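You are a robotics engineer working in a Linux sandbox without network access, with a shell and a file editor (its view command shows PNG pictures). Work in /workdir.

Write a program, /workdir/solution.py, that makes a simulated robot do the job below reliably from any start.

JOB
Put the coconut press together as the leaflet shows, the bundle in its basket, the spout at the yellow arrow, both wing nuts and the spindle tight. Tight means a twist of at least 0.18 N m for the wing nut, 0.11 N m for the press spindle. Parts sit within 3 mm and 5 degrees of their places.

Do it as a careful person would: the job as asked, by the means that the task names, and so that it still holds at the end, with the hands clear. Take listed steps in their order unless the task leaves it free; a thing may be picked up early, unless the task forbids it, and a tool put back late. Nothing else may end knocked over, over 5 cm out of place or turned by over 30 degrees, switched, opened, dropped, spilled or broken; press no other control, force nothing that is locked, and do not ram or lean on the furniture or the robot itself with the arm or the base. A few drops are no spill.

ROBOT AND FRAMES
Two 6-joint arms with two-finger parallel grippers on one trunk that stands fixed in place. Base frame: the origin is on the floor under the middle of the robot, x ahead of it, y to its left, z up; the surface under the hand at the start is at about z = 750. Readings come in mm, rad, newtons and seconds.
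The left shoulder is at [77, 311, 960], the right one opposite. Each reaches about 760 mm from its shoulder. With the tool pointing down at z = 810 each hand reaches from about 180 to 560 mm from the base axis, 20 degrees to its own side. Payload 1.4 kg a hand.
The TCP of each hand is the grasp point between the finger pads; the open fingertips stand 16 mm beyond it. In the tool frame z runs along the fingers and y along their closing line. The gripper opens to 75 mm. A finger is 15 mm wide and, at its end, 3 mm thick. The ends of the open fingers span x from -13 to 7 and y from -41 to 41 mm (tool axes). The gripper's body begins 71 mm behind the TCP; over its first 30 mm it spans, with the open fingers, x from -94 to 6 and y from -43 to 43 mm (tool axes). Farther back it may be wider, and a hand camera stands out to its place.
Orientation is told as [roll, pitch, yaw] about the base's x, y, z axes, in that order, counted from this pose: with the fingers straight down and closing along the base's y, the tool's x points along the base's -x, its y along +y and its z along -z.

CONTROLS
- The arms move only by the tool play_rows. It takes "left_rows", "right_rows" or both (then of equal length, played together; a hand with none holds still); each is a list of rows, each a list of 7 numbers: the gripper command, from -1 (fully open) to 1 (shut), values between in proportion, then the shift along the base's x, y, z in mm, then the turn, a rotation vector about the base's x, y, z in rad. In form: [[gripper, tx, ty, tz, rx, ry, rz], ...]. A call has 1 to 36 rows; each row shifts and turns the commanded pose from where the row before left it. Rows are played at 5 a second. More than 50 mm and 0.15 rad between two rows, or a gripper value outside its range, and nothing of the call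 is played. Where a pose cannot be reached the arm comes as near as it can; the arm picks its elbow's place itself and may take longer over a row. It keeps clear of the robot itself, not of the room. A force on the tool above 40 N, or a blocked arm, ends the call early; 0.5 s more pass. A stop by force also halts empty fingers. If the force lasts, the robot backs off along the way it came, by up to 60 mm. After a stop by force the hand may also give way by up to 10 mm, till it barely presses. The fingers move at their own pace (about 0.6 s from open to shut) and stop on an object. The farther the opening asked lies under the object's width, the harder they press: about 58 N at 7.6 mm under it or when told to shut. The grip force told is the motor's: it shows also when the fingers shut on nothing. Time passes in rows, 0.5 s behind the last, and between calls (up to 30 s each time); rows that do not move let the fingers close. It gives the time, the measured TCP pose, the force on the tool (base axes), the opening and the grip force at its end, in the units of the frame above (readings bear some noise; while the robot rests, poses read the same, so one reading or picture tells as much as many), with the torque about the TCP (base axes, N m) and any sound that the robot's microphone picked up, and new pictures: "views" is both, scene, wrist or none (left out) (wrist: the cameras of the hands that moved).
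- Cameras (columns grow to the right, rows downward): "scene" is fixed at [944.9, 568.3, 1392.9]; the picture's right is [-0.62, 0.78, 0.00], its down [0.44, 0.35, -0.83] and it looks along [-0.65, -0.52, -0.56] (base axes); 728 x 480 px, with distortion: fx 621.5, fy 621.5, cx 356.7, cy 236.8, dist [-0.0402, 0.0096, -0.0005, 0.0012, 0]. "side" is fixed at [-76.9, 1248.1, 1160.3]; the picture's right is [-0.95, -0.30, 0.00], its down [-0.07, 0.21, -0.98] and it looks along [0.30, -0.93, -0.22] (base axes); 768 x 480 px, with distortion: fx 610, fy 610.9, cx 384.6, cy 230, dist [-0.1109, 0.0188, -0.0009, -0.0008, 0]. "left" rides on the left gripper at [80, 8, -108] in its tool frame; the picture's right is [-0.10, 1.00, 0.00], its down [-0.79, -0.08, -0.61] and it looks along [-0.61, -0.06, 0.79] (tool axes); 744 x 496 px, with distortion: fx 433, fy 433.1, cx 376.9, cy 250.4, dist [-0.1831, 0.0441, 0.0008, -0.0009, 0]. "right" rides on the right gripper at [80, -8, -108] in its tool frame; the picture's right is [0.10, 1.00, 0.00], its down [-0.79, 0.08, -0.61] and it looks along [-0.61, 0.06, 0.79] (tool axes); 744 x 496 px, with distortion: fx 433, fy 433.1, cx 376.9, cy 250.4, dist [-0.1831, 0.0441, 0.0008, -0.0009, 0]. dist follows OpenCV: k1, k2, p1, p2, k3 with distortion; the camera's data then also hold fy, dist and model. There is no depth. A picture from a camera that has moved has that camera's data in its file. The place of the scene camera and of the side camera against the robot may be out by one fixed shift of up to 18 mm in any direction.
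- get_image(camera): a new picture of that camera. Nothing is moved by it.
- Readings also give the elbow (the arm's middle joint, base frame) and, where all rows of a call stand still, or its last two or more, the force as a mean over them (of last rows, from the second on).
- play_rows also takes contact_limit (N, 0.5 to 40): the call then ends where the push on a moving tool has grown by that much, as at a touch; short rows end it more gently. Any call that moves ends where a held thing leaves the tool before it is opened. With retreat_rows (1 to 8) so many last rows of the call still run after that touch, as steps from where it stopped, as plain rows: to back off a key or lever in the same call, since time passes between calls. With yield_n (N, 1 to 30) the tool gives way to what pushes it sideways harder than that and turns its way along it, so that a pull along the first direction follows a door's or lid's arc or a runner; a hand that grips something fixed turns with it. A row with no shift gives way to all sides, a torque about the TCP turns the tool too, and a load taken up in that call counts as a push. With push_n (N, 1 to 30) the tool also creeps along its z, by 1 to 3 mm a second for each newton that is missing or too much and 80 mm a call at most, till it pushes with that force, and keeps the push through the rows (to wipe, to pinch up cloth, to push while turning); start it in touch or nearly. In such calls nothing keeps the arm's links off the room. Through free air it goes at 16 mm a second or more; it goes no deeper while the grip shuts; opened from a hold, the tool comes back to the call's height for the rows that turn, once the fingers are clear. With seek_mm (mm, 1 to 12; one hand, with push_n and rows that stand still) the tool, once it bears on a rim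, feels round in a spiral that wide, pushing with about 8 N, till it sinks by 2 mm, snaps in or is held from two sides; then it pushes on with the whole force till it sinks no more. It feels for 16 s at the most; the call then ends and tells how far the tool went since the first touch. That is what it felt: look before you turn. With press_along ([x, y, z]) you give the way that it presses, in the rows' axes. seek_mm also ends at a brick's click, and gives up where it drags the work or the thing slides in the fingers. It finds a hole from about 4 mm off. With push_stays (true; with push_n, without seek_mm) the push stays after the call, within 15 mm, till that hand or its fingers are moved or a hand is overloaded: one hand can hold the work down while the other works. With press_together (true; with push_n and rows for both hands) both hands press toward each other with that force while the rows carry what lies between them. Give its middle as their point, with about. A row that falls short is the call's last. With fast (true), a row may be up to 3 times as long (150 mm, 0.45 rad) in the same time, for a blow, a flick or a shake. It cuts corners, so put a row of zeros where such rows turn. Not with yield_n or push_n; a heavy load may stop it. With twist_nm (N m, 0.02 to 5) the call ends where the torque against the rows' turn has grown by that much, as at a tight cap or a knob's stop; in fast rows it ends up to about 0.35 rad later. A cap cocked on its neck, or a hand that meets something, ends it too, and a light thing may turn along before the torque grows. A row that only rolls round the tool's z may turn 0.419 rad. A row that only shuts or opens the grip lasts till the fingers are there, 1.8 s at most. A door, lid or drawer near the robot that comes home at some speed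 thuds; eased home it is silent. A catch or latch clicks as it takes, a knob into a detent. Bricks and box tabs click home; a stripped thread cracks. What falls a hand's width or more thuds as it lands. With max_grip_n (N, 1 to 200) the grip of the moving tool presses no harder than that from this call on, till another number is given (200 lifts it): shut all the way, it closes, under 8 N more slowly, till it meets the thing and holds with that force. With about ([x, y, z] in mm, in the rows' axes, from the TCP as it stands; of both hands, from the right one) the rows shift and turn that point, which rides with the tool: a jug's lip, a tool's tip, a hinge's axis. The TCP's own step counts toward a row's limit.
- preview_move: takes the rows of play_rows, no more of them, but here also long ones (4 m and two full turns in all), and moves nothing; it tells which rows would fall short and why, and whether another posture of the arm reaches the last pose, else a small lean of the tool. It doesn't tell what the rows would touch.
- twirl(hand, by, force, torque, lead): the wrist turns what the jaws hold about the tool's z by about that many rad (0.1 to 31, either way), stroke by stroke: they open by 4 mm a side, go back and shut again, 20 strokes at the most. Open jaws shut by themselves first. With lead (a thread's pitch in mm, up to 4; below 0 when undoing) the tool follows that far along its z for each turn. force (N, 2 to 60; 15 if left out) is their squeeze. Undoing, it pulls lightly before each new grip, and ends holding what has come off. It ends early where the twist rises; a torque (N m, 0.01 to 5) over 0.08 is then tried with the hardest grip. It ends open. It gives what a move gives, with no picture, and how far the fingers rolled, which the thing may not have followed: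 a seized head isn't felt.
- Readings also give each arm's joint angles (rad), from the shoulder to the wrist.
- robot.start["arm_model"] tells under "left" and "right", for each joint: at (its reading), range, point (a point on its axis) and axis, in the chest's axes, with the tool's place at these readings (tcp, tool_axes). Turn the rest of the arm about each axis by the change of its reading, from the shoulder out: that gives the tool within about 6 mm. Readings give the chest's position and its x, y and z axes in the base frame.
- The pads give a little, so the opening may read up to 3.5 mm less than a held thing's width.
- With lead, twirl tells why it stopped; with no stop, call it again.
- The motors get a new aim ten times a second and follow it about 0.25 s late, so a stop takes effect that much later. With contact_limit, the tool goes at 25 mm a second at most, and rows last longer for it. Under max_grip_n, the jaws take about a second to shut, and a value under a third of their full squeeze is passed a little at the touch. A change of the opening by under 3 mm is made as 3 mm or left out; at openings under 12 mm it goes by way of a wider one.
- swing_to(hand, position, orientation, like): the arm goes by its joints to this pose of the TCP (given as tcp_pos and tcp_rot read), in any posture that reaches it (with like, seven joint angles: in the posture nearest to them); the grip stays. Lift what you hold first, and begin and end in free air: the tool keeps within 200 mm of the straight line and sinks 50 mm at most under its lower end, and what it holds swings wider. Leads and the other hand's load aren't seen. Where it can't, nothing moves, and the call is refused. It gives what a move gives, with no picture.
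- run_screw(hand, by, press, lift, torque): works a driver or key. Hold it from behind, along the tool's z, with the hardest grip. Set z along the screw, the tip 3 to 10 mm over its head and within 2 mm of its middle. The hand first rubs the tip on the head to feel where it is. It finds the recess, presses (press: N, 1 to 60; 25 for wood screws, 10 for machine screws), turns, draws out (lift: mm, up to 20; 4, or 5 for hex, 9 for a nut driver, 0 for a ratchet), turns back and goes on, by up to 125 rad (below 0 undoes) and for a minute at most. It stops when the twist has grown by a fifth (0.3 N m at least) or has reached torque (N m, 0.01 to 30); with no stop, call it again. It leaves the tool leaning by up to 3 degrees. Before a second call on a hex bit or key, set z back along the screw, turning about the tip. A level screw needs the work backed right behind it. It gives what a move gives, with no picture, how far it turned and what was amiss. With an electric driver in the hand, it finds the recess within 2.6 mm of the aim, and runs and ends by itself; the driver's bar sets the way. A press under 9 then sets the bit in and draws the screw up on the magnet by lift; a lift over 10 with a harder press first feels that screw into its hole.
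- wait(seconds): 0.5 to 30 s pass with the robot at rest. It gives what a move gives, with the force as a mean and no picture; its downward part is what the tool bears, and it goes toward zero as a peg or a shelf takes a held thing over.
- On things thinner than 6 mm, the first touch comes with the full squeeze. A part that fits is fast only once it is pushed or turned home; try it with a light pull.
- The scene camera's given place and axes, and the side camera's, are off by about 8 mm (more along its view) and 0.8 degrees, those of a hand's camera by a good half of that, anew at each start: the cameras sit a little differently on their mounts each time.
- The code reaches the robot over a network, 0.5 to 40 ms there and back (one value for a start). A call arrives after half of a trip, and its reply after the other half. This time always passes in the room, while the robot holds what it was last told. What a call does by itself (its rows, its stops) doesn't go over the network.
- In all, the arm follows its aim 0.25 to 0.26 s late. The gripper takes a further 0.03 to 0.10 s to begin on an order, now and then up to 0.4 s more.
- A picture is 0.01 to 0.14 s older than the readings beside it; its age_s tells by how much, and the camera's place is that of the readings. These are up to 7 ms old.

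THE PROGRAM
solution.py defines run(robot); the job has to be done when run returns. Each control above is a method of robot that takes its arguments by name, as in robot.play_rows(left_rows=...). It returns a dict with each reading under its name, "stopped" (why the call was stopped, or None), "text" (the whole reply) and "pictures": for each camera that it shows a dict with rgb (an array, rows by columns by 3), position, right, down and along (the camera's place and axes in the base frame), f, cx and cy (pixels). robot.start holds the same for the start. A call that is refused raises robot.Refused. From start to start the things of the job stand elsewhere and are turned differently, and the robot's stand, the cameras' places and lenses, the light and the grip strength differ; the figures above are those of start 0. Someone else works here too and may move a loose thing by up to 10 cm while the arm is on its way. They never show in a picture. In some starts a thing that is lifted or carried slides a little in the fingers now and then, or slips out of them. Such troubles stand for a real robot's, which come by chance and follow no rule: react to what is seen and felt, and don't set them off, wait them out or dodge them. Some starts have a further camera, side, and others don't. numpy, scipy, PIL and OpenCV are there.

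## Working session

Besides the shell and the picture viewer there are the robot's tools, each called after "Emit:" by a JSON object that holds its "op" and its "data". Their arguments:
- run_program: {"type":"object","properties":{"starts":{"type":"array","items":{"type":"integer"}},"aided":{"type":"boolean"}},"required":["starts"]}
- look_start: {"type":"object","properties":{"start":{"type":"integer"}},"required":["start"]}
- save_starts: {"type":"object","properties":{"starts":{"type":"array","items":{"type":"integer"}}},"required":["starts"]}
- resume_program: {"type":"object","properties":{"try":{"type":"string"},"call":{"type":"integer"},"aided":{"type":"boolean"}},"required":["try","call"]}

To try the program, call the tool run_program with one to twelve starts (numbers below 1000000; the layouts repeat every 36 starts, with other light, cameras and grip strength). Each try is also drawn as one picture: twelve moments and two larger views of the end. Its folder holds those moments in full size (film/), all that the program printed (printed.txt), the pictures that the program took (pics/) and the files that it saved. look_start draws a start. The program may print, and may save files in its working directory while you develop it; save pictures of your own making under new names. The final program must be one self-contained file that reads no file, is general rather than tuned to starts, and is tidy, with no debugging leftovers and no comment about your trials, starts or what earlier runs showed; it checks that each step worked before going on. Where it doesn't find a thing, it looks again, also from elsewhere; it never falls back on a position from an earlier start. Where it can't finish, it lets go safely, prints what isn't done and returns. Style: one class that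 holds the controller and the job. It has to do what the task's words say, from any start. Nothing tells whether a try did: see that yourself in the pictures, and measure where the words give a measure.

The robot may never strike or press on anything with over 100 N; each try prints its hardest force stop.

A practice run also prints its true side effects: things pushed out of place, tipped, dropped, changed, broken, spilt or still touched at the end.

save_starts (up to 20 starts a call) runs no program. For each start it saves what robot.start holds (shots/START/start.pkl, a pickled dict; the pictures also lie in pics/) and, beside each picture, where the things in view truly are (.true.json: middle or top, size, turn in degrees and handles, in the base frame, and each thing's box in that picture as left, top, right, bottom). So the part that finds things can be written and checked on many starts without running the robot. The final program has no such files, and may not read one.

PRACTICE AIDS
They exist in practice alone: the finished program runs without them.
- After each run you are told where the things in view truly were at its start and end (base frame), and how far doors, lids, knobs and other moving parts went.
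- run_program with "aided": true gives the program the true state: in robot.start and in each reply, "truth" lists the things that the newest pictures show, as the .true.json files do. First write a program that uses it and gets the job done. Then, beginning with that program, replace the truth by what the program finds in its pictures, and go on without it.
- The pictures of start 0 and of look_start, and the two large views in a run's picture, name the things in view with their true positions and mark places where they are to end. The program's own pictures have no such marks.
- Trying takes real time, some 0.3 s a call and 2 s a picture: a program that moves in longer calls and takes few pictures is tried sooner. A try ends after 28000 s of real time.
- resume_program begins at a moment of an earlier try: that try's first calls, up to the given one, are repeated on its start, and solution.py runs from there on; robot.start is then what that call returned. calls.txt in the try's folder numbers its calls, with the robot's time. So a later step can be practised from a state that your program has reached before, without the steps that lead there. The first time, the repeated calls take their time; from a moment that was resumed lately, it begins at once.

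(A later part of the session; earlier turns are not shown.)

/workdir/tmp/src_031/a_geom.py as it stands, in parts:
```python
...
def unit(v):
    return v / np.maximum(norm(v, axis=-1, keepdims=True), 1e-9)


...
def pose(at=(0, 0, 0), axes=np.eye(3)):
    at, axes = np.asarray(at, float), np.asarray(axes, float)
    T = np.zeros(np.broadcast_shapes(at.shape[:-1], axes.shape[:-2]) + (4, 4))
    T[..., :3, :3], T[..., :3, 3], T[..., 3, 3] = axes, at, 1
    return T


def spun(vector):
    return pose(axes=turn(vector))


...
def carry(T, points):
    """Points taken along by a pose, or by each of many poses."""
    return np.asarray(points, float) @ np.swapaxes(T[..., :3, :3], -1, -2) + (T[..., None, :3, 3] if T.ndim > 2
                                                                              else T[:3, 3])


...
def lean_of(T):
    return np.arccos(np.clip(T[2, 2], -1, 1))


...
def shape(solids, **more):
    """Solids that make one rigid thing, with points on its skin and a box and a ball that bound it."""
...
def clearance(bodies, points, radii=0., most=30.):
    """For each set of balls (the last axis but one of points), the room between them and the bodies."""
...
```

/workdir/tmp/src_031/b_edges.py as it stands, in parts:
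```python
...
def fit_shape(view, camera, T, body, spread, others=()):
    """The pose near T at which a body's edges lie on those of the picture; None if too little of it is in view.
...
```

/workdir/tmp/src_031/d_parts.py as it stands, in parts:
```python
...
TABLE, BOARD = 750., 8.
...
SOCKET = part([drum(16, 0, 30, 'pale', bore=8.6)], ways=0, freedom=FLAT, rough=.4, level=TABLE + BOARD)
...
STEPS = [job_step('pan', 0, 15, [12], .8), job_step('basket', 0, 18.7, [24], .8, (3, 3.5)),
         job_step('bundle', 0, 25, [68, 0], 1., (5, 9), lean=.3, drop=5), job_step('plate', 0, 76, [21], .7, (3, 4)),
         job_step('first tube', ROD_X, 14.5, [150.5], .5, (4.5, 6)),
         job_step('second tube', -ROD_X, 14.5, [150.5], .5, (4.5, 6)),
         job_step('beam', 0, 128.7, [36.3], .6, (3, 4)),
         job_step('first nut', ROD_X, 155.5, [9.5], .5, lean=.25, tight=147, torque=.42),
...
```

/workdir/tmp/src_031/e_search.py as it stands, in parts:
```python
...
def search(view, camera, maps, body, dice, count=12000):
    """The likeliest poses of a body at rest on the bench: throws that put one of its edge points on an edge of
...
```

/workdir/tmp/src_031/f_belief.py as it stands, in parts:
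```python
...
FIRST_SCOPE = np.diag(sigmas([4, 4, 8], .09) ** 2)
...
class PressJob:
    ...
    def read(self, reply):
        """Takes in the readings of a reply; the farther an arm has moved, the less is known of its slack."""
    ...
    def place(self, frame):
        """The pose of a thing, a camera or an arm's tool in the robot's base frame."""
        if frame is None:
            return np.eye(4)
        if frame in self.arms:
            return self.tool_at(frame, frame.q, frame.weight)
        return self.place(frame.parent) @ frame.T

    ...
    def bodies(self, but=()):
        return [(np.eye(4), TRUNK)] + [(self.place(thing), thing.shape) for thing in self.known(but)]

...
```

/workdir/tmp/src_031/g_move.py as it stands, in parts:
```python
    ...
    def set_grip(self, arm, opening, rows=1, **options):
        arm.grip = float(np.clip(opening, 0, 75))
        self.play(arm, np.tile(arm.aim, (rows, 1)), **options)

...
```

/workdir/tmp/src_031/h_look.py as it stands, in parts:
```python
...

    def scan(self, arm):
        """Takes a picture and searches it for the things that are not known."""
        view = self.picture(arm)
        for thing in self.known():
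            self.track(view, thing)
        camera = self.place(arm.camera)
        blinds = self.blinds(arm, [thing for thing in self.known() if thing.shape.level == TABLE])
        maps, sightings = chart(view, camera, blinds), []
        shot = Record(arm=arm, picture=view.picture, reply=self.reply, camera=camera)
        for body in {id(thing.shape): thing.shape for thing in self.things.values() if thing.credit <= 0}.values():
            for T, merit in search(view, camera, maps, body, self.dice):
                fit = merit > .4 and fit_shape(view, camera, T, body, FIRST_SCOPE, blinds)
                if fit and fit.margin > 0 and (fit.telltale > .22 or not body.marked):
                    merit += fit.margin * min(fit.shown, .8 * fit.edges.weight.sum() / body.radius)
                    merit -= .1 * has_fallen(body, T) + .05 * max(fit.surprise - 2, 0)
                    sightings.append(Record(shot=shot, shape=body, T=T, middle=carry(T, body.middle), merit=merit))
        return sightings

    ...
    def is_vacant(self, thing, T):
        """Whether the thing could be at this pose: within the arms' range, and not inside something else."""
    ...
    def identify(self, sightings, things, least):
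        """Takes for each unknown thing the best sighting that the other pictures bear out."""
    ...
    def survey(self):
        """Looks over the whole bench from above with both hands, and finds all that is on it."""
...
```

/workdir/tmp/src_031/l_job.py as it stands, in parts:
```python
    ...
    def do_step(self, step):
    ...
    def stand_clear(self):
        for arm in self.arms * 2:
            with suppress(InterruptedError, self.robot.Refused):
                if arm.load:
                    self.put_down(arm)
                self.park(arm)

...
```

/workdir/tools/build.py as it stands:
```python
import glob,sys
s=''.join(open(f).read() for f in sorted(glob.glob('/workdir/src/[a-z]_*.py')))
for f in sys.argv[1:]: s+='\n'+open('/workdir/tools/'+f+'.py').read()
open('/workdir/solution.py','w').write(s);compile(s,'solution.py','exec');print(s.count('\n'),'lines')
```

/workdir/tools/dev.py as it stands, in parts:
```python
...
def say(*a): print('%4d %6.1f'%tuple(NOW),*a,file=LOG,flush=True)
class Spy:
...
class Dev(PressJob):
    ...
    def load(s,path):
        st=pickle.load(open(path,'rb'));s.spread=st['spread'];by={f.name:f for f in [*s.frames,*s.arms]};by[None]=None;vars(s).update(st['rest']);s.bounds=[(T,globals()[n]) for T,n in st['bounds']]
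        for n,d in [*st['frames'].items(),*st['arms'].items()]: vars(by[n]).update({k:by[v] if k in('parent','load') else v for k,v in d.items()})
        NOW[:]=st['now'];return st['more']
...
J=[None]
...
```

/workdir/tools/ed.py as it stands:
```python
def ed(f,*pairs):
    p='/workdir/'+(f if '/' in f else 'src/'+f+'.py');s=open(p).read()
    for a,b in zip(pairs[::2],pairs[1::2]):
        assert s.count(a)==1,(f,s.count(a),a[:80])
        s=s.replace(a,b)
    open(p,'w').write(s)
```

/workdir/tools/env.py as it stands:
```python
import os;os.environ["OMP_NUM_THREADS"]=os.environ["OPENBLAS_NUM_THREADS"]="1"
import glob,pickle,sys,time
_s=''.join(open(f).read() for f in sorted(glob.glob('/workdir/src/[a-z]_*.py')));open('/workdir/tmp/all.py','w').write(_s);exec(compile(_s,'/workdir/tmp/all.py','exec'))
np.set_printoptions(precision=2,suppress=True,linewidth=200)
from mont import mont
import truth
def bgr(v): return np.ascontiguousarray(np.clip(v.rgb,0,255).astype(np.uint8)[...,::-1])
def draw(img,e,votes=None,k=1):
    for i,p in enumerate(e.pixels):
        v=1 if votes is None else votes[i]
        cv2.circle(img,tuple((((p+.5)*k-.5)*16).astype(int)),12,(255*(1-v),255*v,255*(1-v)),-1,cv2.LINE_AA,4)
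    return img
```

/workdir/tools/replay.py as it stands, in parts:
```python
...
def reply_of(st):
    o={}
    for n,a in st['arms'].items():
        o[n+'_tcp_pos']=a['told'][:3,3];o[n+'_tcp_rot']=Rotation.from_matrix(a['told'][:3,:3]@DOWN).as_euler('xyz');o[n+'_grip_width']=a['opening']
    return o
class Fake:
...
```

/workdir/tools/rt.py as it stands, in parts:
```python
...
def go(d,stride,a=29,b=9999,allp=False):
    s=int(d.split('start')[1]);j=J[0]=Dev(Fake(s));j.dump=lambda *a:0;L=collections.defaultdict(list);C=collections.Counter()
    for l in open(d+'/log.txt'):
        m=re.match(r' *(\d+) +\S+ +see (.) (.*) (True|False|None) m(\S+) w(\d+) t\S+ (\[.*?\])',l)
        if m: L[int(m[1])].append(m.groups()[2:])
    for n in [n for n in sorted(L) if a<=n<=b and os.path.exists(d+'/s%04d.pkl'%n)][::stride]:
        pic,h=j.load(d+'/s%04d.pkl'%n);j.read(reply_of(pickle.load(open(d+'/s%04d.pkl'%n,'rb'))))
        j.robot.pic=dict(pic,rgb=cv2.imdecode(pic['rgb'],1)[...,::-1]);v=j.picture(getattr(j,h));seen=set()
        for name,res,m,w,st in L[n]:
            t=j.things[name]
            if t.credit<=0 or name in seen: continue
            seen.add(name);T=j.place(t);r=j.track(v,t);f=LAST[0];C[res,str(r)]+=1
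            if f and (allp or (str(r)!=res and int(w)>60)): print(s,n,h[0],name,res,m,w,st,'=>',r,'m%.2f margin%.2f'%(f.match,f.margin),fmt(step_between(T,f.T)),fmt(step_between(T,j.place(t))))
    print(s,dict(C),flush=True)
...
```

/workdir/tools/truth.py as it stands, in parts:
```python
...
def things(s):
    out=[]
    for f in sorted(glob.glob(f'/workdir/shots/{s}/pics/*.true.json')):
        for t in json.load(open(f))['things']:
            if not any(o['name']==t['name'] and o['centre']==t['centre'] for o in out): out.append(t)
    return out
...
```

View /workdir/runs/031_start64/film.png

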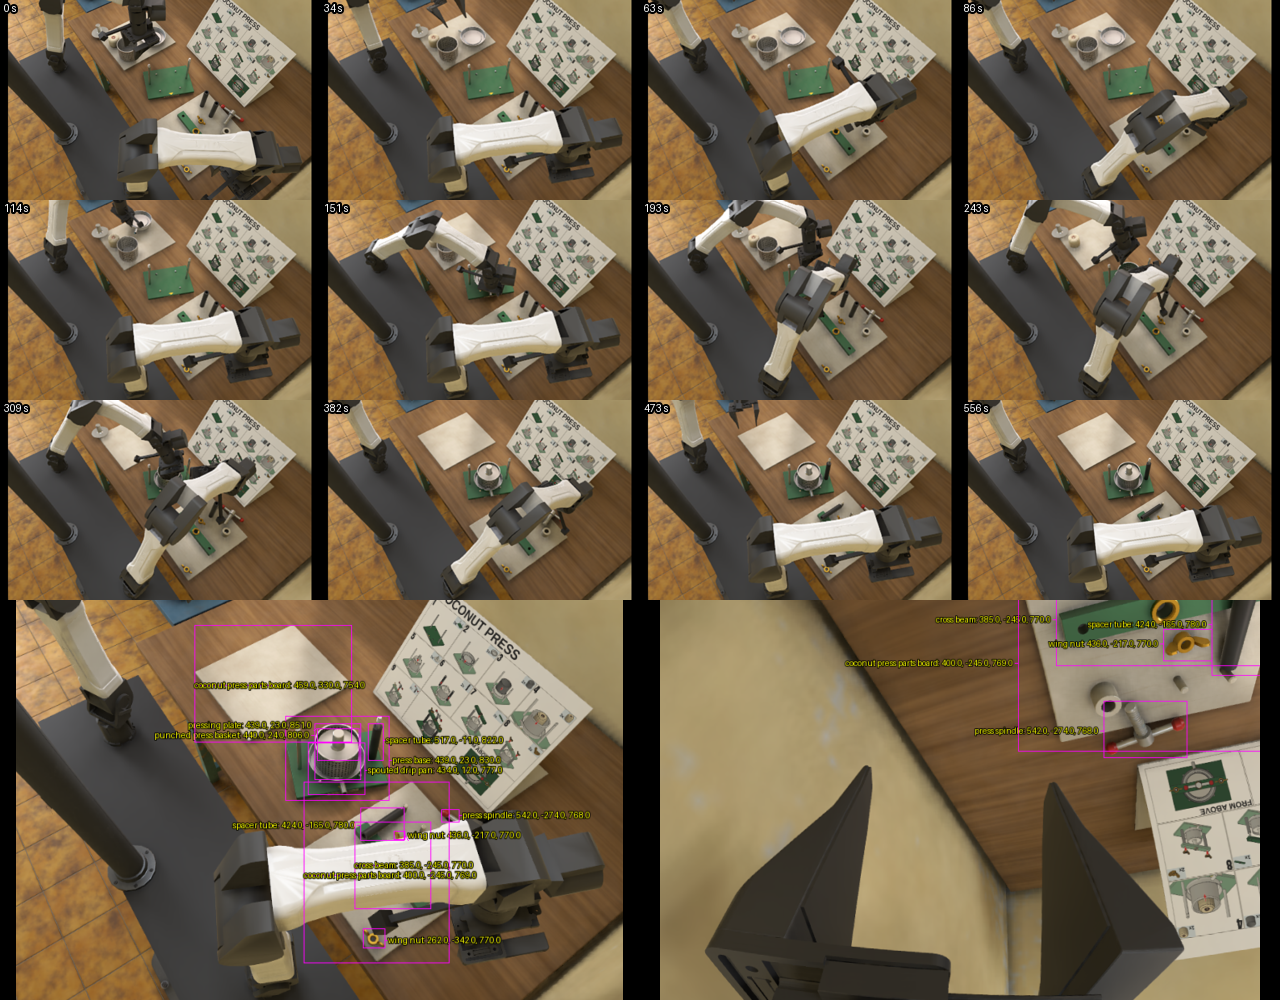

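```bash
cd /workdir; for d in runs/02[6-9]_* runs/03*; do grep -H " lose " $d/log.txt | sed 's#runs/##; s#/log.txt##' | cut -c1-140; done | head -50; ls -d runs/02[6-9]_* runs/03* | wc -l; cat tools/t.py tools/replay.py | head -70
```

```text
026_start28:  52  122.8 lose pan => [([433.0, 10.0, 777.0], 0)] cpu0.0
026_start28:  94  198.1 lose bundle => [([351.0, 360.0, 784.0], 0)] cpu0.0
026_start28: 699 1147.6 lose spindle => [([481.0, -255.0, 769.0], 86)] cpu0.0
026_start30:  56  130.1 lose pan => [([443.0, 178.0, 770.0], 0)] cpu0.0
026_start31: 115  223.3 lose base => [([509.0, -77.0, 830.0], 0)] cpu0.0
026_start31: 224  399.2 lose base => [([509.0, -77.0, 830.0], 0)] cpu0.0
028_start0:1202 1651.5 lose second nut => [([391.0, 28.0, 800.0], 0), ([383.0, -275.0, 769.0], 0), ([384.0, 326.0, 754.0], 0), ([260.0, -251
028_start0:1214 1667.3 lose second nut => [([391.0, 28.0, 800.0], 0), ([383.0, -275.0, 769.0], 0), ([384.0, 326.0, 754.0], 0), ([277.0, -220
028_start16:  30   87.9 lose plate => [([726.0, 28.0, 782.0], 9)] cpu0.0
028_start16:  78  187.6 lose plate => [([726.0, 28.0, 782.0], 9)] cpu0.0
028_start16:  82  193.0 lose plate => [([726.0, 28.0, 782.0], 9)] cpu0.0
028_start16:  92  217.0 lose plate => [([726.0, 28.0, 782.0], 9)] cpu0.0
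028_start16: 110  252.9 lose plate => [([726.0, 28.0, 782.0], 9)] cpu0.0
028_start16: 156  350.2 lose plate => [([726.0, 28.0, 782.0], 9)] cpu0.0
028_start26:  33   93.0 lose second nut => [([233.0, 447.0, 784.0], 0), ([676.0, -29.0, 883.0], 0), ([387.0, -260.0, 769.0], 0), ([375.0, 33
028_start3: 526  884.5 lose second nut => [([467.0, -100.0, 800.0], 0), ([412.0, -383.0, 769.0], 0), ([736.0, -109.0, 883.0], 0), ([317.0, -
028_start4: 743 1260.1 lose spindle => [([446.0, 293.0, 769.0], 86)] cpu0.0
028_start6: 379  649.6 lose first nut => [([263.0, -370.0, 762.0], 0), ([315.0, -513.0, 770.0], 0), ([436.0, -115.0, 800.0], 0), ([429.0, -4
028_start6: 555  946.8 lose second nut => [([259.0, -337.0, 759.0], 128), ([483.0, -186.0, 909.0], 0), ([436.0, -115.0, 800.0], 0), ([429.0,
028_start6: 586 1012.6 lose second nut => [([372.0, 151.0, 770.0], 0), ([483.0, -186.0, 909.0], 0), ([436.0, -115.0, 800.0], 0), ([454.0, 17
028_start8:  30   88.1 lose pan => [([621.0, 351.0, 770.0], 0)] cpu0.0
029_start11: 242  354.2 lose basket => [([372.0, -15.0, 819.0], 9)] cpu0.0
029_start11: 327  491.6 lose plate => [([329.0, 350.0, 783.0], 0)] cpu0.0
029_start11: 804 1320.7 lose spindle => [([401.0, -310.0, 769.0], 86)] cpu0.0
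029_start12: 414  713.7 lose first nut => [([329.0, -367.0, 769.0], 0), ([356.0, 281.0, 754.0], 0), ([240.0, -405.0, 770.0], 0), ([232.0, -5
029_start13: 750 1269.8 lose spindle => [([555.0, -331.0, 761.0], 86)] cpu0.0
029_start13: 763 1292.1 lose spindle => [([554.0, -367.0, 761.0], 86)] cpu0.0
029_start14: 291  497.4 lose first nut => [([357.0, 46.0, 800.0], 0), ([371.0, -286.0, 769.0], 0), ([363.0, 346.0, 754.0], 0), ([487.0, -293
029_start15: 308  536.6 lose second tube => [([529.0, 115.0, 822.0], 0), ([539.0, -140.0, 815.0], 0)] cpu0.0
029_start19: 701 1197.7 lose bundle => [([397.0, 336.0, 784.0], 0)] cpu0.0
029_start19: 917 1525.1 lose bundle => [([491.0, -68.0, 800.0], 0)] cpu0.0
029_start19: 922 1539.8 lose bundle => [([491.0, -68.0, 800.0], 0)] cpu0.0
029_start20: 378  612.6 lose first nut => [([477.0, 87.0, 800.0], 0), ([428.0, -229.0, 769.0], 0), ([425.0, 403.0, 754.0], 0), ([255.0, -137
029_start20: 680 1133.5 lose second nut => [([496.0, 17.0, 800.0], 0), ([427.0, -231.0, 769.0], 0), ([425.0, 403.0, 754.0], 0), ([494.0, -4.
029_start9: 270  444.3 lose beam => [([266.0, -225.0, 768.0], 11)] cpu0.0
030_start19:  41  109.3 lose base => [([490.0, -62.0, 830.0], 0)] cpu0.0
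030_start20: 526  887.2 lose second nut => [([321.0, 409.0, 768.0], 90), ([476.0, 2.0, 909.0], 0), ([425.0, 403.0, 754.0], 0), ([428.0, -229
030_start21: 152  284.5 lose plate => [([581.0, 448.0, 783.0], 0)] cpu0.0
030_start23:  39  112.7 lose base => [([367.0, 379.0, 858.0], 23)] cpu0.0
030_start26: 517  845.7 lose second nut => [([358.0, 43.0, 800.0], 0), ([-21.0, -234.0, 56.0], 90), ([274.0, 33.0, 909.0], 0), ([387.0, -260
030_start32: 701 1236.2 lose spindle => [([475.0, -285.0, 769.0], 86)] cpu0.0
030_start67: 740 1263.8 lose spindle => [([669.0, -172.0, 761.0], 86)] cpu0.0
031_start26: 277  440.4 lose first nut => [([201.0, -245.0, 759.0], 127), ([332.0, -346.0, 770.0], 0), ([387.0, -260.0, 769.0], 0), ([375.0,
031_start46:  49  134.1 lose second board => [([525.0, -311.0, 769.0], 0), ([526.0, 314.0, 754.0], 0)] cpu0.0
031_start46:  61  150.4 lose second board => [([525.0, -311.0, 769.0], 0), ([526.0, 314.0, 754.0], 0)] cpu0.0
031_start46:  75  168.1 lose second board => [([525.0, -311.0, 769.0], 0), ([526.0, 314.0, 754.0], 0)] cpu0.0
031_start46:  97  198.3 lose second board => [([525.0, -311.0, 769.0], 0), ([526.0, 314.0, 754.0], 0)] cpu0.0
031_start60:  30   82.4 lose second nut => [([685.0, -87.0, 883.0], 0), ([341.0, 382.0, 782.0], 19), ([352.0, -386.0, 769.0], 0), ([367.0, 2
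031_start64: 273  444.6 lose second tube => [([424.0, -165.0, 780.0], 77), ([517.0, -11.0, 822.0], 0)] cpu0.0
031_start65: 403  626.0 lose beam => [([435.0, -320.0, 770.0], 0)] cpu0.0
61
from mock import *
def setup(s,upto):
    r=Ideal(s);j=J[0]=Mock(Spy(r));j.load('/workdir/tmp/belief%d.pkl'%s)
    for st in STEPS:
        if st.name==upto: return j,st
        j.assume(j.things[st.name],st.seats[0],sigmas(.3,.003),j.base)
if __name__=='__main__':
  for s in (7,21,10,0):
    j,st=setup(s,'bundle');t=j.things['bundle'];g=grips_of(BUNDLE);goals=j.place(j.base)@st.seats
    if s==7:
        print(len(g.tool))
        for T,w in zip(g.tool,g.worth):
            if T[2,2]<-.7 and T[1,1]>0:
                m,r=hand_balls(63);m2,r2=hand_balls(60);print(T[:3,3].round(1),T[:3,2],w,'%.1f %.1f'%(clearance(j.bodies([t]),carry(goals[3]@T,m),r),clearance(j.bodies([t]),carry(goals[3]@T,m2),r2)))
    for arm in j.arms:
        m=j.merits(arm,t,goals,g,88);h=j.merits(arm,t,j.place(t)[None],g,LIFT,75)[0];k=m.max(0)>0
        print(s,arm.name,np.flatnonzero(k),m.max(0)[k],h[k],'lean %.0f'%(57*lean_of(t.T)),t.T[:3,3].round())
from env import *
import os
D='/workdir/tmp/'+os.environ.get('WD','w0');os.makedirs(D,exist_ok=True);os.chdir(D);import env;exec(open('/workdir/tools/dev.py').read(),vars(env));from env import *
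KEY={'press base':'base','spouted drip pan':'pan','punched press basket':'basket','grated coconut bundle':'bundle','pressing plate':'plate','spacer tube':'tube','cross beam':'beam','wing nut':'nut','press spindle':'spindle','coconut press parts board':'board'}
def reply_of(st):
    o={}
    for n,a in st['arms'].items():
        o[n+'_tcp_pos']=a['told'][:3,3];o[n+'_tcp_rot']=Rotation.from_matrix(a['told'][:3,:3]@DOWN).as_euler('xyz');o[n+'_grip_width']=a['opening']
    return o
class Fake:
    Refused=Exception
    def __init__(s,k): s.start=truth.start(k%36)
    def get_image(s,camera): s.o={'pictures':{camera:s.pic}};return s.o
def frames(d,j):
    for f in sorted(glob.glob(d+'/s0*.pkl')):
        st=pickle.load(open(f,'rb'));pic,h=st['more'];pic=dict(pic,rgb=cv2.imdecode(pic['rgb'],1)[...,::-1])
        j.read(reply_of(st));j.robot.pic=pic;yield int(f[-8:-4]),getattr(j,h)
def nearest(s,name,T,body):
    L=[t for t in truth.things(s%36) if KEY.get(t['name'])==name.split()[-1]]
    if not L: return 999,0
    t=min(L,key=lambda t:norm((carry(T,body.middle)-t['centre'])[:2]))
    dy=np.degrees(wrapped((yaw_of(T)-np.radians(t['yaw']+90*('board' in name)))*body.ways))/max(1,body.ways)
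    return norm((carry(T,body.middle)-t['centre'])[:2]),dy
```

```bash
cd /workdir/tools; cat > fs.py <<'EOF'
# replay a search: fs.py RUN first last
from replay import *
d=glob.glob('/workdir/runs/'+sys.argv[1])[0];a,b=map(int,sys.argv[2:4]);s=int(d.split('start')[1])
j=J[0]=Dev(Spy(Fake(s)));j.dump=lambda *a:None
fs=[f for f in sorted(glob.glob(d+'/s*.pkl')) if a<=int(f[-8:-4])<=b];j.load(fs[0]);S=[]
lost=[t for t in j.things.values() if t.credit<=0];print([t.name for t in lost])
for count,f in enumerate(fs):
    st=pickle.load(open(f,'rb'));pic,h=st['more'];j.robot.r.pic=dict(pic,rgb=cv2.imdecode(pic['rgb'],1)[...,::-1]);j.read(reply_of(st));NOW[0]=int(f[-8:-4])-1
    new=j.scan(getattr(j,h));S+=new
    print(f[-8:-4],h[0],' '.join('%s %.2f l%.0f %s;'%(x.middle.round(),x.merit,57.3*lean_of(x.T),'v' if j.is_vacant([t for t in lost if t.shape is x.shape][0],x.T) else '-') for x in new))
    j.identify(S,j.things.values(),max(.5,.8-.05*count))
    if all(t.credit>0 for t in lost if t.shape is not SOCKET): print('FOUND',[(carry(j.place(t),t.shape.middle).round(),round(57.3*lean_of(j.place(t)))) for t in lost]);break
EOF
python3 fs.py 031_start64 274 330 | head -30; ./vw 031_start64 276 279 281 283
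```

```text
['second tube']Traceback (most recent call last):
  File "/workdir/tools/fs.py", line 9, in <module>
    new=j.scan(getattr(j,h));S+=new
  File "<string>", line 57, in g
  File "/workdir/tmp/all.py", line 1299, in scan
    view = self.picture(arm)
  File "<string>", line 26, in picture
  File "/workdir/tmp/all.py", line 1174, in picture
    view = prepare(self.robot.get_image(camera=arm.name)['pictures'][arm.name], arm)
                   ~~~~~~~~~~~~~~~~~~~~^^^^^^^^^^^^^^^^^
  File "<string>", line 15, in f
KeyError: 'text'
```

```bash
cd /workdir/tools; sed -i "s/s.o={'pictures':{camera:s.pic}}/s.o={'pictures':{camera:s.pic},'text':''}/" replay.py; python3 fs.py 031_start64 274 330 | head -30; cat vw
```

```text
['second tube']
0275 r [363.  70. 813.] 0.46 l0 v; [344.  65. 813.] 0.29 l0 v;
0277 r [ 425. -160.  766.] 0.57 l90 -; [363.  71. 813.] 0.43 l0 v; [365.  66. 813.] 0.43 l0 v; [370.  55. 813.] 0.42 l0 v; [379.  36. 813.] 0.42 l0 v;
0279 r [ 396. -383.  766.] 0.35 l90 v;
0281 r [ 238. -271.  766.] 0.41 l90 v;
0283 r 
0285 r [ 420. -162.  766.] 0.59 l90 -;
0287 r [ 750. -152.  766.] 0.36 l90 -; [ 751. -147.  766.] 0.33 l90 -; [ 723. -154.  766.] 0.27 l90 -;
0290 l 
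0292 l 
0295 r 
0297 r 
0300 l 
0302 l 
0304 l 
0307 r 
0309 r [ 423. -164.  766.] 0.54 l90 -;
0311 r [ 433. -170.  766.] 0.71 l90 -;
0314 l [682. 660. 766.] 0.35 l90 v; [449. 733. 766.] 0.27 l90 v; [450. 732. 766.] 0.30 l90 v;
0317 r 
0319 r [ 424. -169.  766.] 0.83 l90 -; [ 434. -167.  766.] 0.58 l90 -;
0322 l 
0325 r [ 798. -165.  766.] 0.35 l90 -;
0327 r 
0330 l 
#!/usr/bin/env python3
import sys,cv2,glob,numpy as np
ims=[]
for a in sys.argv[1:]:
    if '_' in a: fs=sorted(glob.glob('/workdir/runs/'+a+'/v*.jpg'));tag=a;continue
    f=min(fs,key=lambda f:abs(int(f[-8:-4])-int(a)));im=cv2.imread(f);cv2.putText(im,tag+' '+f[-8:-4],(5,20),0,.7,(0,255,255),2);ims.append(im)
if len(ims)%2 and len(ims)>1: ims.append(0*ims[0])
cv2.imwrite('/workdir/tmp/a.png',np.vstack([np.hstack(ims[i:i+2]) for i in range(0,len(ims),2)]))
```

```bash
cd /workdir/tools; cat e12.py; cat > /tmp/p32.py <<'EOF'
from ed import ed
ed('h_look','''            for T, merit in search(view, camera, maps, body, self.dice):
                fit = merit > .4 and fit_shape(view, camera, T, body, FIRST_SCOPE, blinds)
''','''            guesses = [(T, merit) for level, merit in search(view, camera, maps, body, self.dice) if merit > .4
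                       for T in (level, *self.propped(body, level, camera[:3, 3]))]
            for T, merit in guesses:
                fit = fit_shape(view, camera, T, body, FIRST_SCOPE, blinds)
''','''    def scan(self, arm):
''','''    def propped(self, body, T, eye):
        """If a body would be inside known things at this pose: the lowest pose on them that looks much the same."""
        middle, others = carry(T, body.middle), self.bodies()
        if clearance(others, carry(T, body.skin)) > -4:
            return []
        middles = middle + np.outer(np.linspace(0, 60, 1500), unit(eye - middle))
        poses = pose(middles) @ spun(self.dice.normal(size=middles.shape) * [.3, .3, 0]) @ pose(-middle) @ T
        skins = carry(poses, body.skin)
        return poses[(clearance(others, skins) > -2) & (skins[..., 2].min(1) > TABLE)][:1]

    def scan(self, arm):
''')
EOF
PYTHONPATH=. python3 /tmp/p32.py;  python3 fs.py 031_start64 274 330 | head -30; sed -n 270,277p ../runs/031_start64/calls.txt | cut -c1-150
```

```text
import re
def main(j):
    arm=j.right;out=[];rng=np.random.default_rng(0);R=j.robot.r
    n=0
    while n<160:
        y=rng.uniform(-520,-150);z=rng.choice([775,785,800,830])
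        axes=turn(np.r_[rng.normal(size=2)*.3+[0,.45],0])@turn(rng.uniform(-1.8,1.8)*Z)@DOWN
        Ts=pose([[x,y,z] for x in np.linspace(270,168,35)],axes)
        q=posture(-1,Ts)
        if leeway(q).min()<.05: continue
        n+=1
        rows=[[0,*step_between(A,B).tolist()] for A,B in zip([arm.told,*Ts],Ts)]
        o=R.preview_move(right_rows=rows)
        if n<3: print(o['text'][:900],[k for k in o])
        out.append((Ts,o['text']))
    pickle.dump(out,open('prev.pkl','wb'))
['second tube']
0275 r [363.  70. 813.] 0.46 l0 v; [344.  65. 813.] 0.29 l0 v;
0277 r [ 425. -160.  766.] 0.57 l90 -; [ 427. -161.  778.] 0.66 l101 v; [363.  71. 813.] 0.43 l0 v; [365.  66. 813.] 0.43 l0 v; [370.  55. 813.] 0.42 l0 v; [379.  36. 813.] 0.42 l0 v;
0279 r 
0281 r [ 239. -262.  766.] 0.39 l90 v; [ 238. -280.  766.] 0.40 l90 v;
FOUND [(array([ 424., -162.,  779.]), 103)]
270 441.4 s play_rows
271 443.2 s play_rows
272 443.2 s get_image
273 444.6 s play_rows
274 447.4 s play_rows
275 447.4 s get_image
276 449.9 s play_rows
277 449.9 s get_image
```

```bash
cd /workdir/tools; cat > rs <<'EOF'
#!/bin/bash
# rs RUN statefile 'first step' ['last step']
cat > /workdir/tools/e13.py <<E
def main(j):
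    j.load('/workdir/runs/$1/$2.pkl');j.read(j.robot.start)
    names=[s.name for s in STEPS]
    try:
        for st in STEPS[names.index('$3'):names.index('${4:-$3}')+1]: j.do_step(st)
    finally: j.stand_clear()
E
cd /workdir/tools; python3 build.py dev e13
EOF
chmod +x rs; ./rs 031_start64 s0275 'second tube'
```

```text
2005 lines
```

Emit:
{"op": "resume_program", "data": {"try": "031_start64", "call": 274, "aided": true}}

```text
start 64: the program ran to its end; ended at 525 s after 44 calls; force stops 0; side effects: none; picture: runs/032_start64/film.png
truly, at the start (base frame, mm): press base middle [439.0, 23.0, 830.0], turned -24.0 degrees; spouted drip pan middle [525.0, 293.0, 770.0], turned -159.0 degrees; punched press basket middle [375.0, 264.0, 795.0], turned -89.0 degrees; grated coconut bundle middle [350.0, 360.0, 784.0], turned -86.0 degrees; pressing plate middle [326.0, 478.0, 782.0], turned -67.0 degrees; spacer tube middle [490.0, -160.0, 815.0], turned -90.0 degrees; spacer tube middle [490.0, -220.0, 815.0], turned -90.0 degrees; cross beam middle [385.0, -245.0, 770.0], turned -90.0 degrees; wing nut middle [436.0, -217.0, 770.0], turned -88.0 degrees; wing nut middle [262.0, -342.0, 770.0], turned -75.0 degrees; press spindle middle [542.0, -274.0, 768.0], turned 107.0 degrees; coconut press parts board middle [459.0, 330.0, 754.0], turned -89.0 degrees; coconut press parts board middle [400.0, -245.0, 769.0], turned -90.0 degrees
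truly, at the end (base frame, mm): press base middle [439.0, 23.0, 830.0], turned -24.0 degrees; spouted drip pan middle [434.0, 12.0, 777.0], turned -24.0 degrees; punched press basket middle [440.0, 24.0, 806.0], turned -62.0 degrees; grated coconut bundle middle [438.0, 24.0, 800.0], turned -59.0 degrees; pressing plate middle [439.0, 23.0, 851.0], turned -172.0 degrees; spacer tube middle [361.0, 56.0, 822.0], turned 59.0 degrees; spacer tube middle [516.0, -12.0, 822.0], turned -171.0 degrees; cross beam middle [385.0, -245.0, 770.0], turned -90.0 degrees; wing nut middle [436.0, -217.0, 770.0], turned -88.0 degrees; wing nut middle [262.0, -342.0, 770.0], turned -75.0 degrees; press spindle middle [542.0, -274.0, 768.0], turned 107.0 degrees; coconut press parts board middle [459.0, 330.0, 754.0], turned -89.0 degrees; coconut press parts board middle [400.0, -245.0, 769.0], turned -90.0 degrees
```

```bash
cd /workdir; python3 - <<'EOF'
import glob,re
n=0
for d in sorted(glob.glob('runs/02[0-9]_*')+glob.glob('runs/03[01]*')):
    try: L=open(d+'/log.txt').read().split('\n')
    except: continue
    k=0;t0=0;c0=0
    for i,l in enumerate(L):
        if ' take ' in l and 'True' in l: k+=1;t0=float(l.split()[1]);c0=int(l.split()[0]);nm=l.split('=>')[0].split()[-1]
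        if 'left the tool' in l:
            print(d[5:],'take#',k,nm,'dt %.1f'%(float(l.split()[1])-t0),'calls',int(l.split()[0])-c0,re.search(r'row \d+',l)[0] if 'row ' in l else '')
EOF
grep -h "TEXT" runs/03[01]*/log.txt | sed 's/^ *[0-9]* *[0-9.]* //; s/[0-9.]\+/N/g' | cut -c1-160 | sort | uniq -c | sort -rn | head -12
```

```text
     67 TEXT play_rows stopped in row N (right hand): the torque grew by the amount asked; the commanded pose is now the measured one
     38 TEXT play_rows stopped in row N (left hand): the torque grew by the amount asked; the commanded pose is now the measured one
      3 TEXT play_rows stopped in row N (left hand): the held thing left the tool; the commanded pose is now the measured one
      2 TEXT play_rows stopped in row N (right hand): the held thing left the tool; the commanded pose is now the measured one
      2 TEXT play_rows heard: thud
      1 TEXT play_rows stopped in row N (left hand): the arm was blocked; the commanded pose is now the measured one
      1 TEXT play_rows right hand out of reach, approached as far as the arm can: row N (row N: the arm can't take that pose from this posture; short by N mm and N rad)
      1 TEXT play_rows heard: thud | stopped in row N (left hand): the force on the tool passed its limit at N N (the readings are from after the stop); the commanded pTraceback (most recent call last):
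  File "<stdin>", line 10, in <module>
NameError: name 'nm' is not defined. Did you mean: 'n'?
```

```bash
cd /workdir; cat > tools/slips <<'EOF'
#!/usr/bin/env python3
import glob,re,sys
for d in sorted(sum((glob.glob('/workdir/runs/'+a+'*') for a in sys.argv[1:]),[])):
    try: L=open(d+'/log.txt').read().split('\n')
    except: continue
    k=0;t0=0;c0=0;nm='?'
    for i,l in enumerate(L):
        if ' take ' in l and 'True' in l: k+=1;t0=float(l.split()[1]);c0=int(l.split()[0]);nm=l.split('=>')[0].split()[-1]
        if 'left the tool' in l:
            print(d[14:],'take#',k,nm,'dt %.1f'%(float(l.split()[1])-t0),'calls',int(l.split()[0])-c0,re.search(r'row \d+',l)[0] if 'row ' in l else '')
EOF
chmod +x tools/slips; tools/slips 02 03 | head -40
```

```text
020_start0 take# 0 ? dt 865.8 calls 444 row 3
020_start0 take# 0 ? dt 865.8 calls 444 row 3
025_start25 take# 2 pan dt 10.8 calls 4 row 1
025_start25 take# 2 pan dt 10.8 calls 4 row 1
025_start27 take# 11 nut dt 315.8 calls 188 row 6
026_start28 take# 1 pan dt 27.9 calls 16 row 5
026_start28 take# 3 bundle dt 3.0 calls 1 row 7
026_start28 take# 12 spindle dt 4.4 calls 3 row 6
026_start30 take# 2 pan dt 1.9 calls 1 row 7
028_start0 take# 9 nut dt 3.4 calls 3 row 6
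028_start0 take# 10 nut dt 5.2 calls 3 row 14
028_start3 take# 10 nut dt 4.1 calls 3 row 5
028_start4 take# 13 spindle dt 4.2 calls 3 row 5
028_start5 take# 11 nut dt 276.0 calls 175 row 2
028_start5 take# 11 nut dt 276.0 calls 175 row 2
028_start6 take# 12 nut dt 4.8 calls 3 row 11
028_start6 take# 14 nut dt 1.9 calls 1 row 7
029_start11 take# 2 basket dt 33.8 calls 22 row 3
029_start11 take# 12 spindle dt 7.8 calls 3 row 11
029_start13 take# 12 spindle dt 4.3 calls 3 row 6
029_start13 take# 13 spindle dt 6.2 calls 3 row 4
029_start15 take# 9 tube dt 1.9 calls 1 row 7
029_start20 take# 9 nut dt 1.4 calls 1 row 6
029_start21 take# 10 nut dt 698.7 calls 477 row 7
029_start21 take# 10 nut dt 749.7 calls 512 row 7
029_start21 take# 10 nut dt 870.9 calls 602 row 7
029_start9 take# 7 beam dt 0.5 calls 1 row 2
030_start20 take# 9 nut dt 11.2 calls 3 row 36
030_start21 take# 4 plate dt 4.2 calls 3 row 5
031_start64 take# 8 tube dt 3.2 calls 3 row 4
031_start65 take# 9 beam dt 1.9 calls 1 row 7
031_start66 take# 10 beam dt 4.0 calls 3 row 4
```

```bash
cd /workdir/tools; cat > drop.py <<'EOF'
RNG=np.random.default_rng(int(time.time()*1e3)%99991);FUSE={}
_play=Dev.play
def play(s,arm,aims,**k):
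    t=arm.load
    if t and arm.grip==0 and t.name in FUSE and t is not s.base:
        if FUSE[t.name]<len(aims):
            n=FUSE.pop(t.name);_play(s,arm,aims[:n+1],**k)
            say('DROP',t.name,carry(s.place(t),t.shape.middle).round(),'lean %.0f'%(57.3*lean_of(s.place(t))))
            s.set_grip(arm,min(75,arm.opening+12),2);s.set_grip(arm,0,3);say('STILL HELD')
            return _play(s,arm,aims[n:],**k)
        FUSE[t.name]-=len(aims)
    return _play(s,arm,aims,**k)
Dev.play=play
Dev.screw=lambda s,st:True
def main(j):
    j.survey();out=''
    for st in STEPS:
        FUSE[st.name]=int(4+RNG.exponential(14));t0=NOW[1]
        try: j.do_step(st);out+=' %.0f'%(NOW[1]-t0)
        except RuntimeError as e: out+=' [%s]'%e;say('FAIL',e);j.stand_clear()
    print(out);j.stand_clear()
EOF
python3 build.py dev drop
```

```text
2020 lines
```

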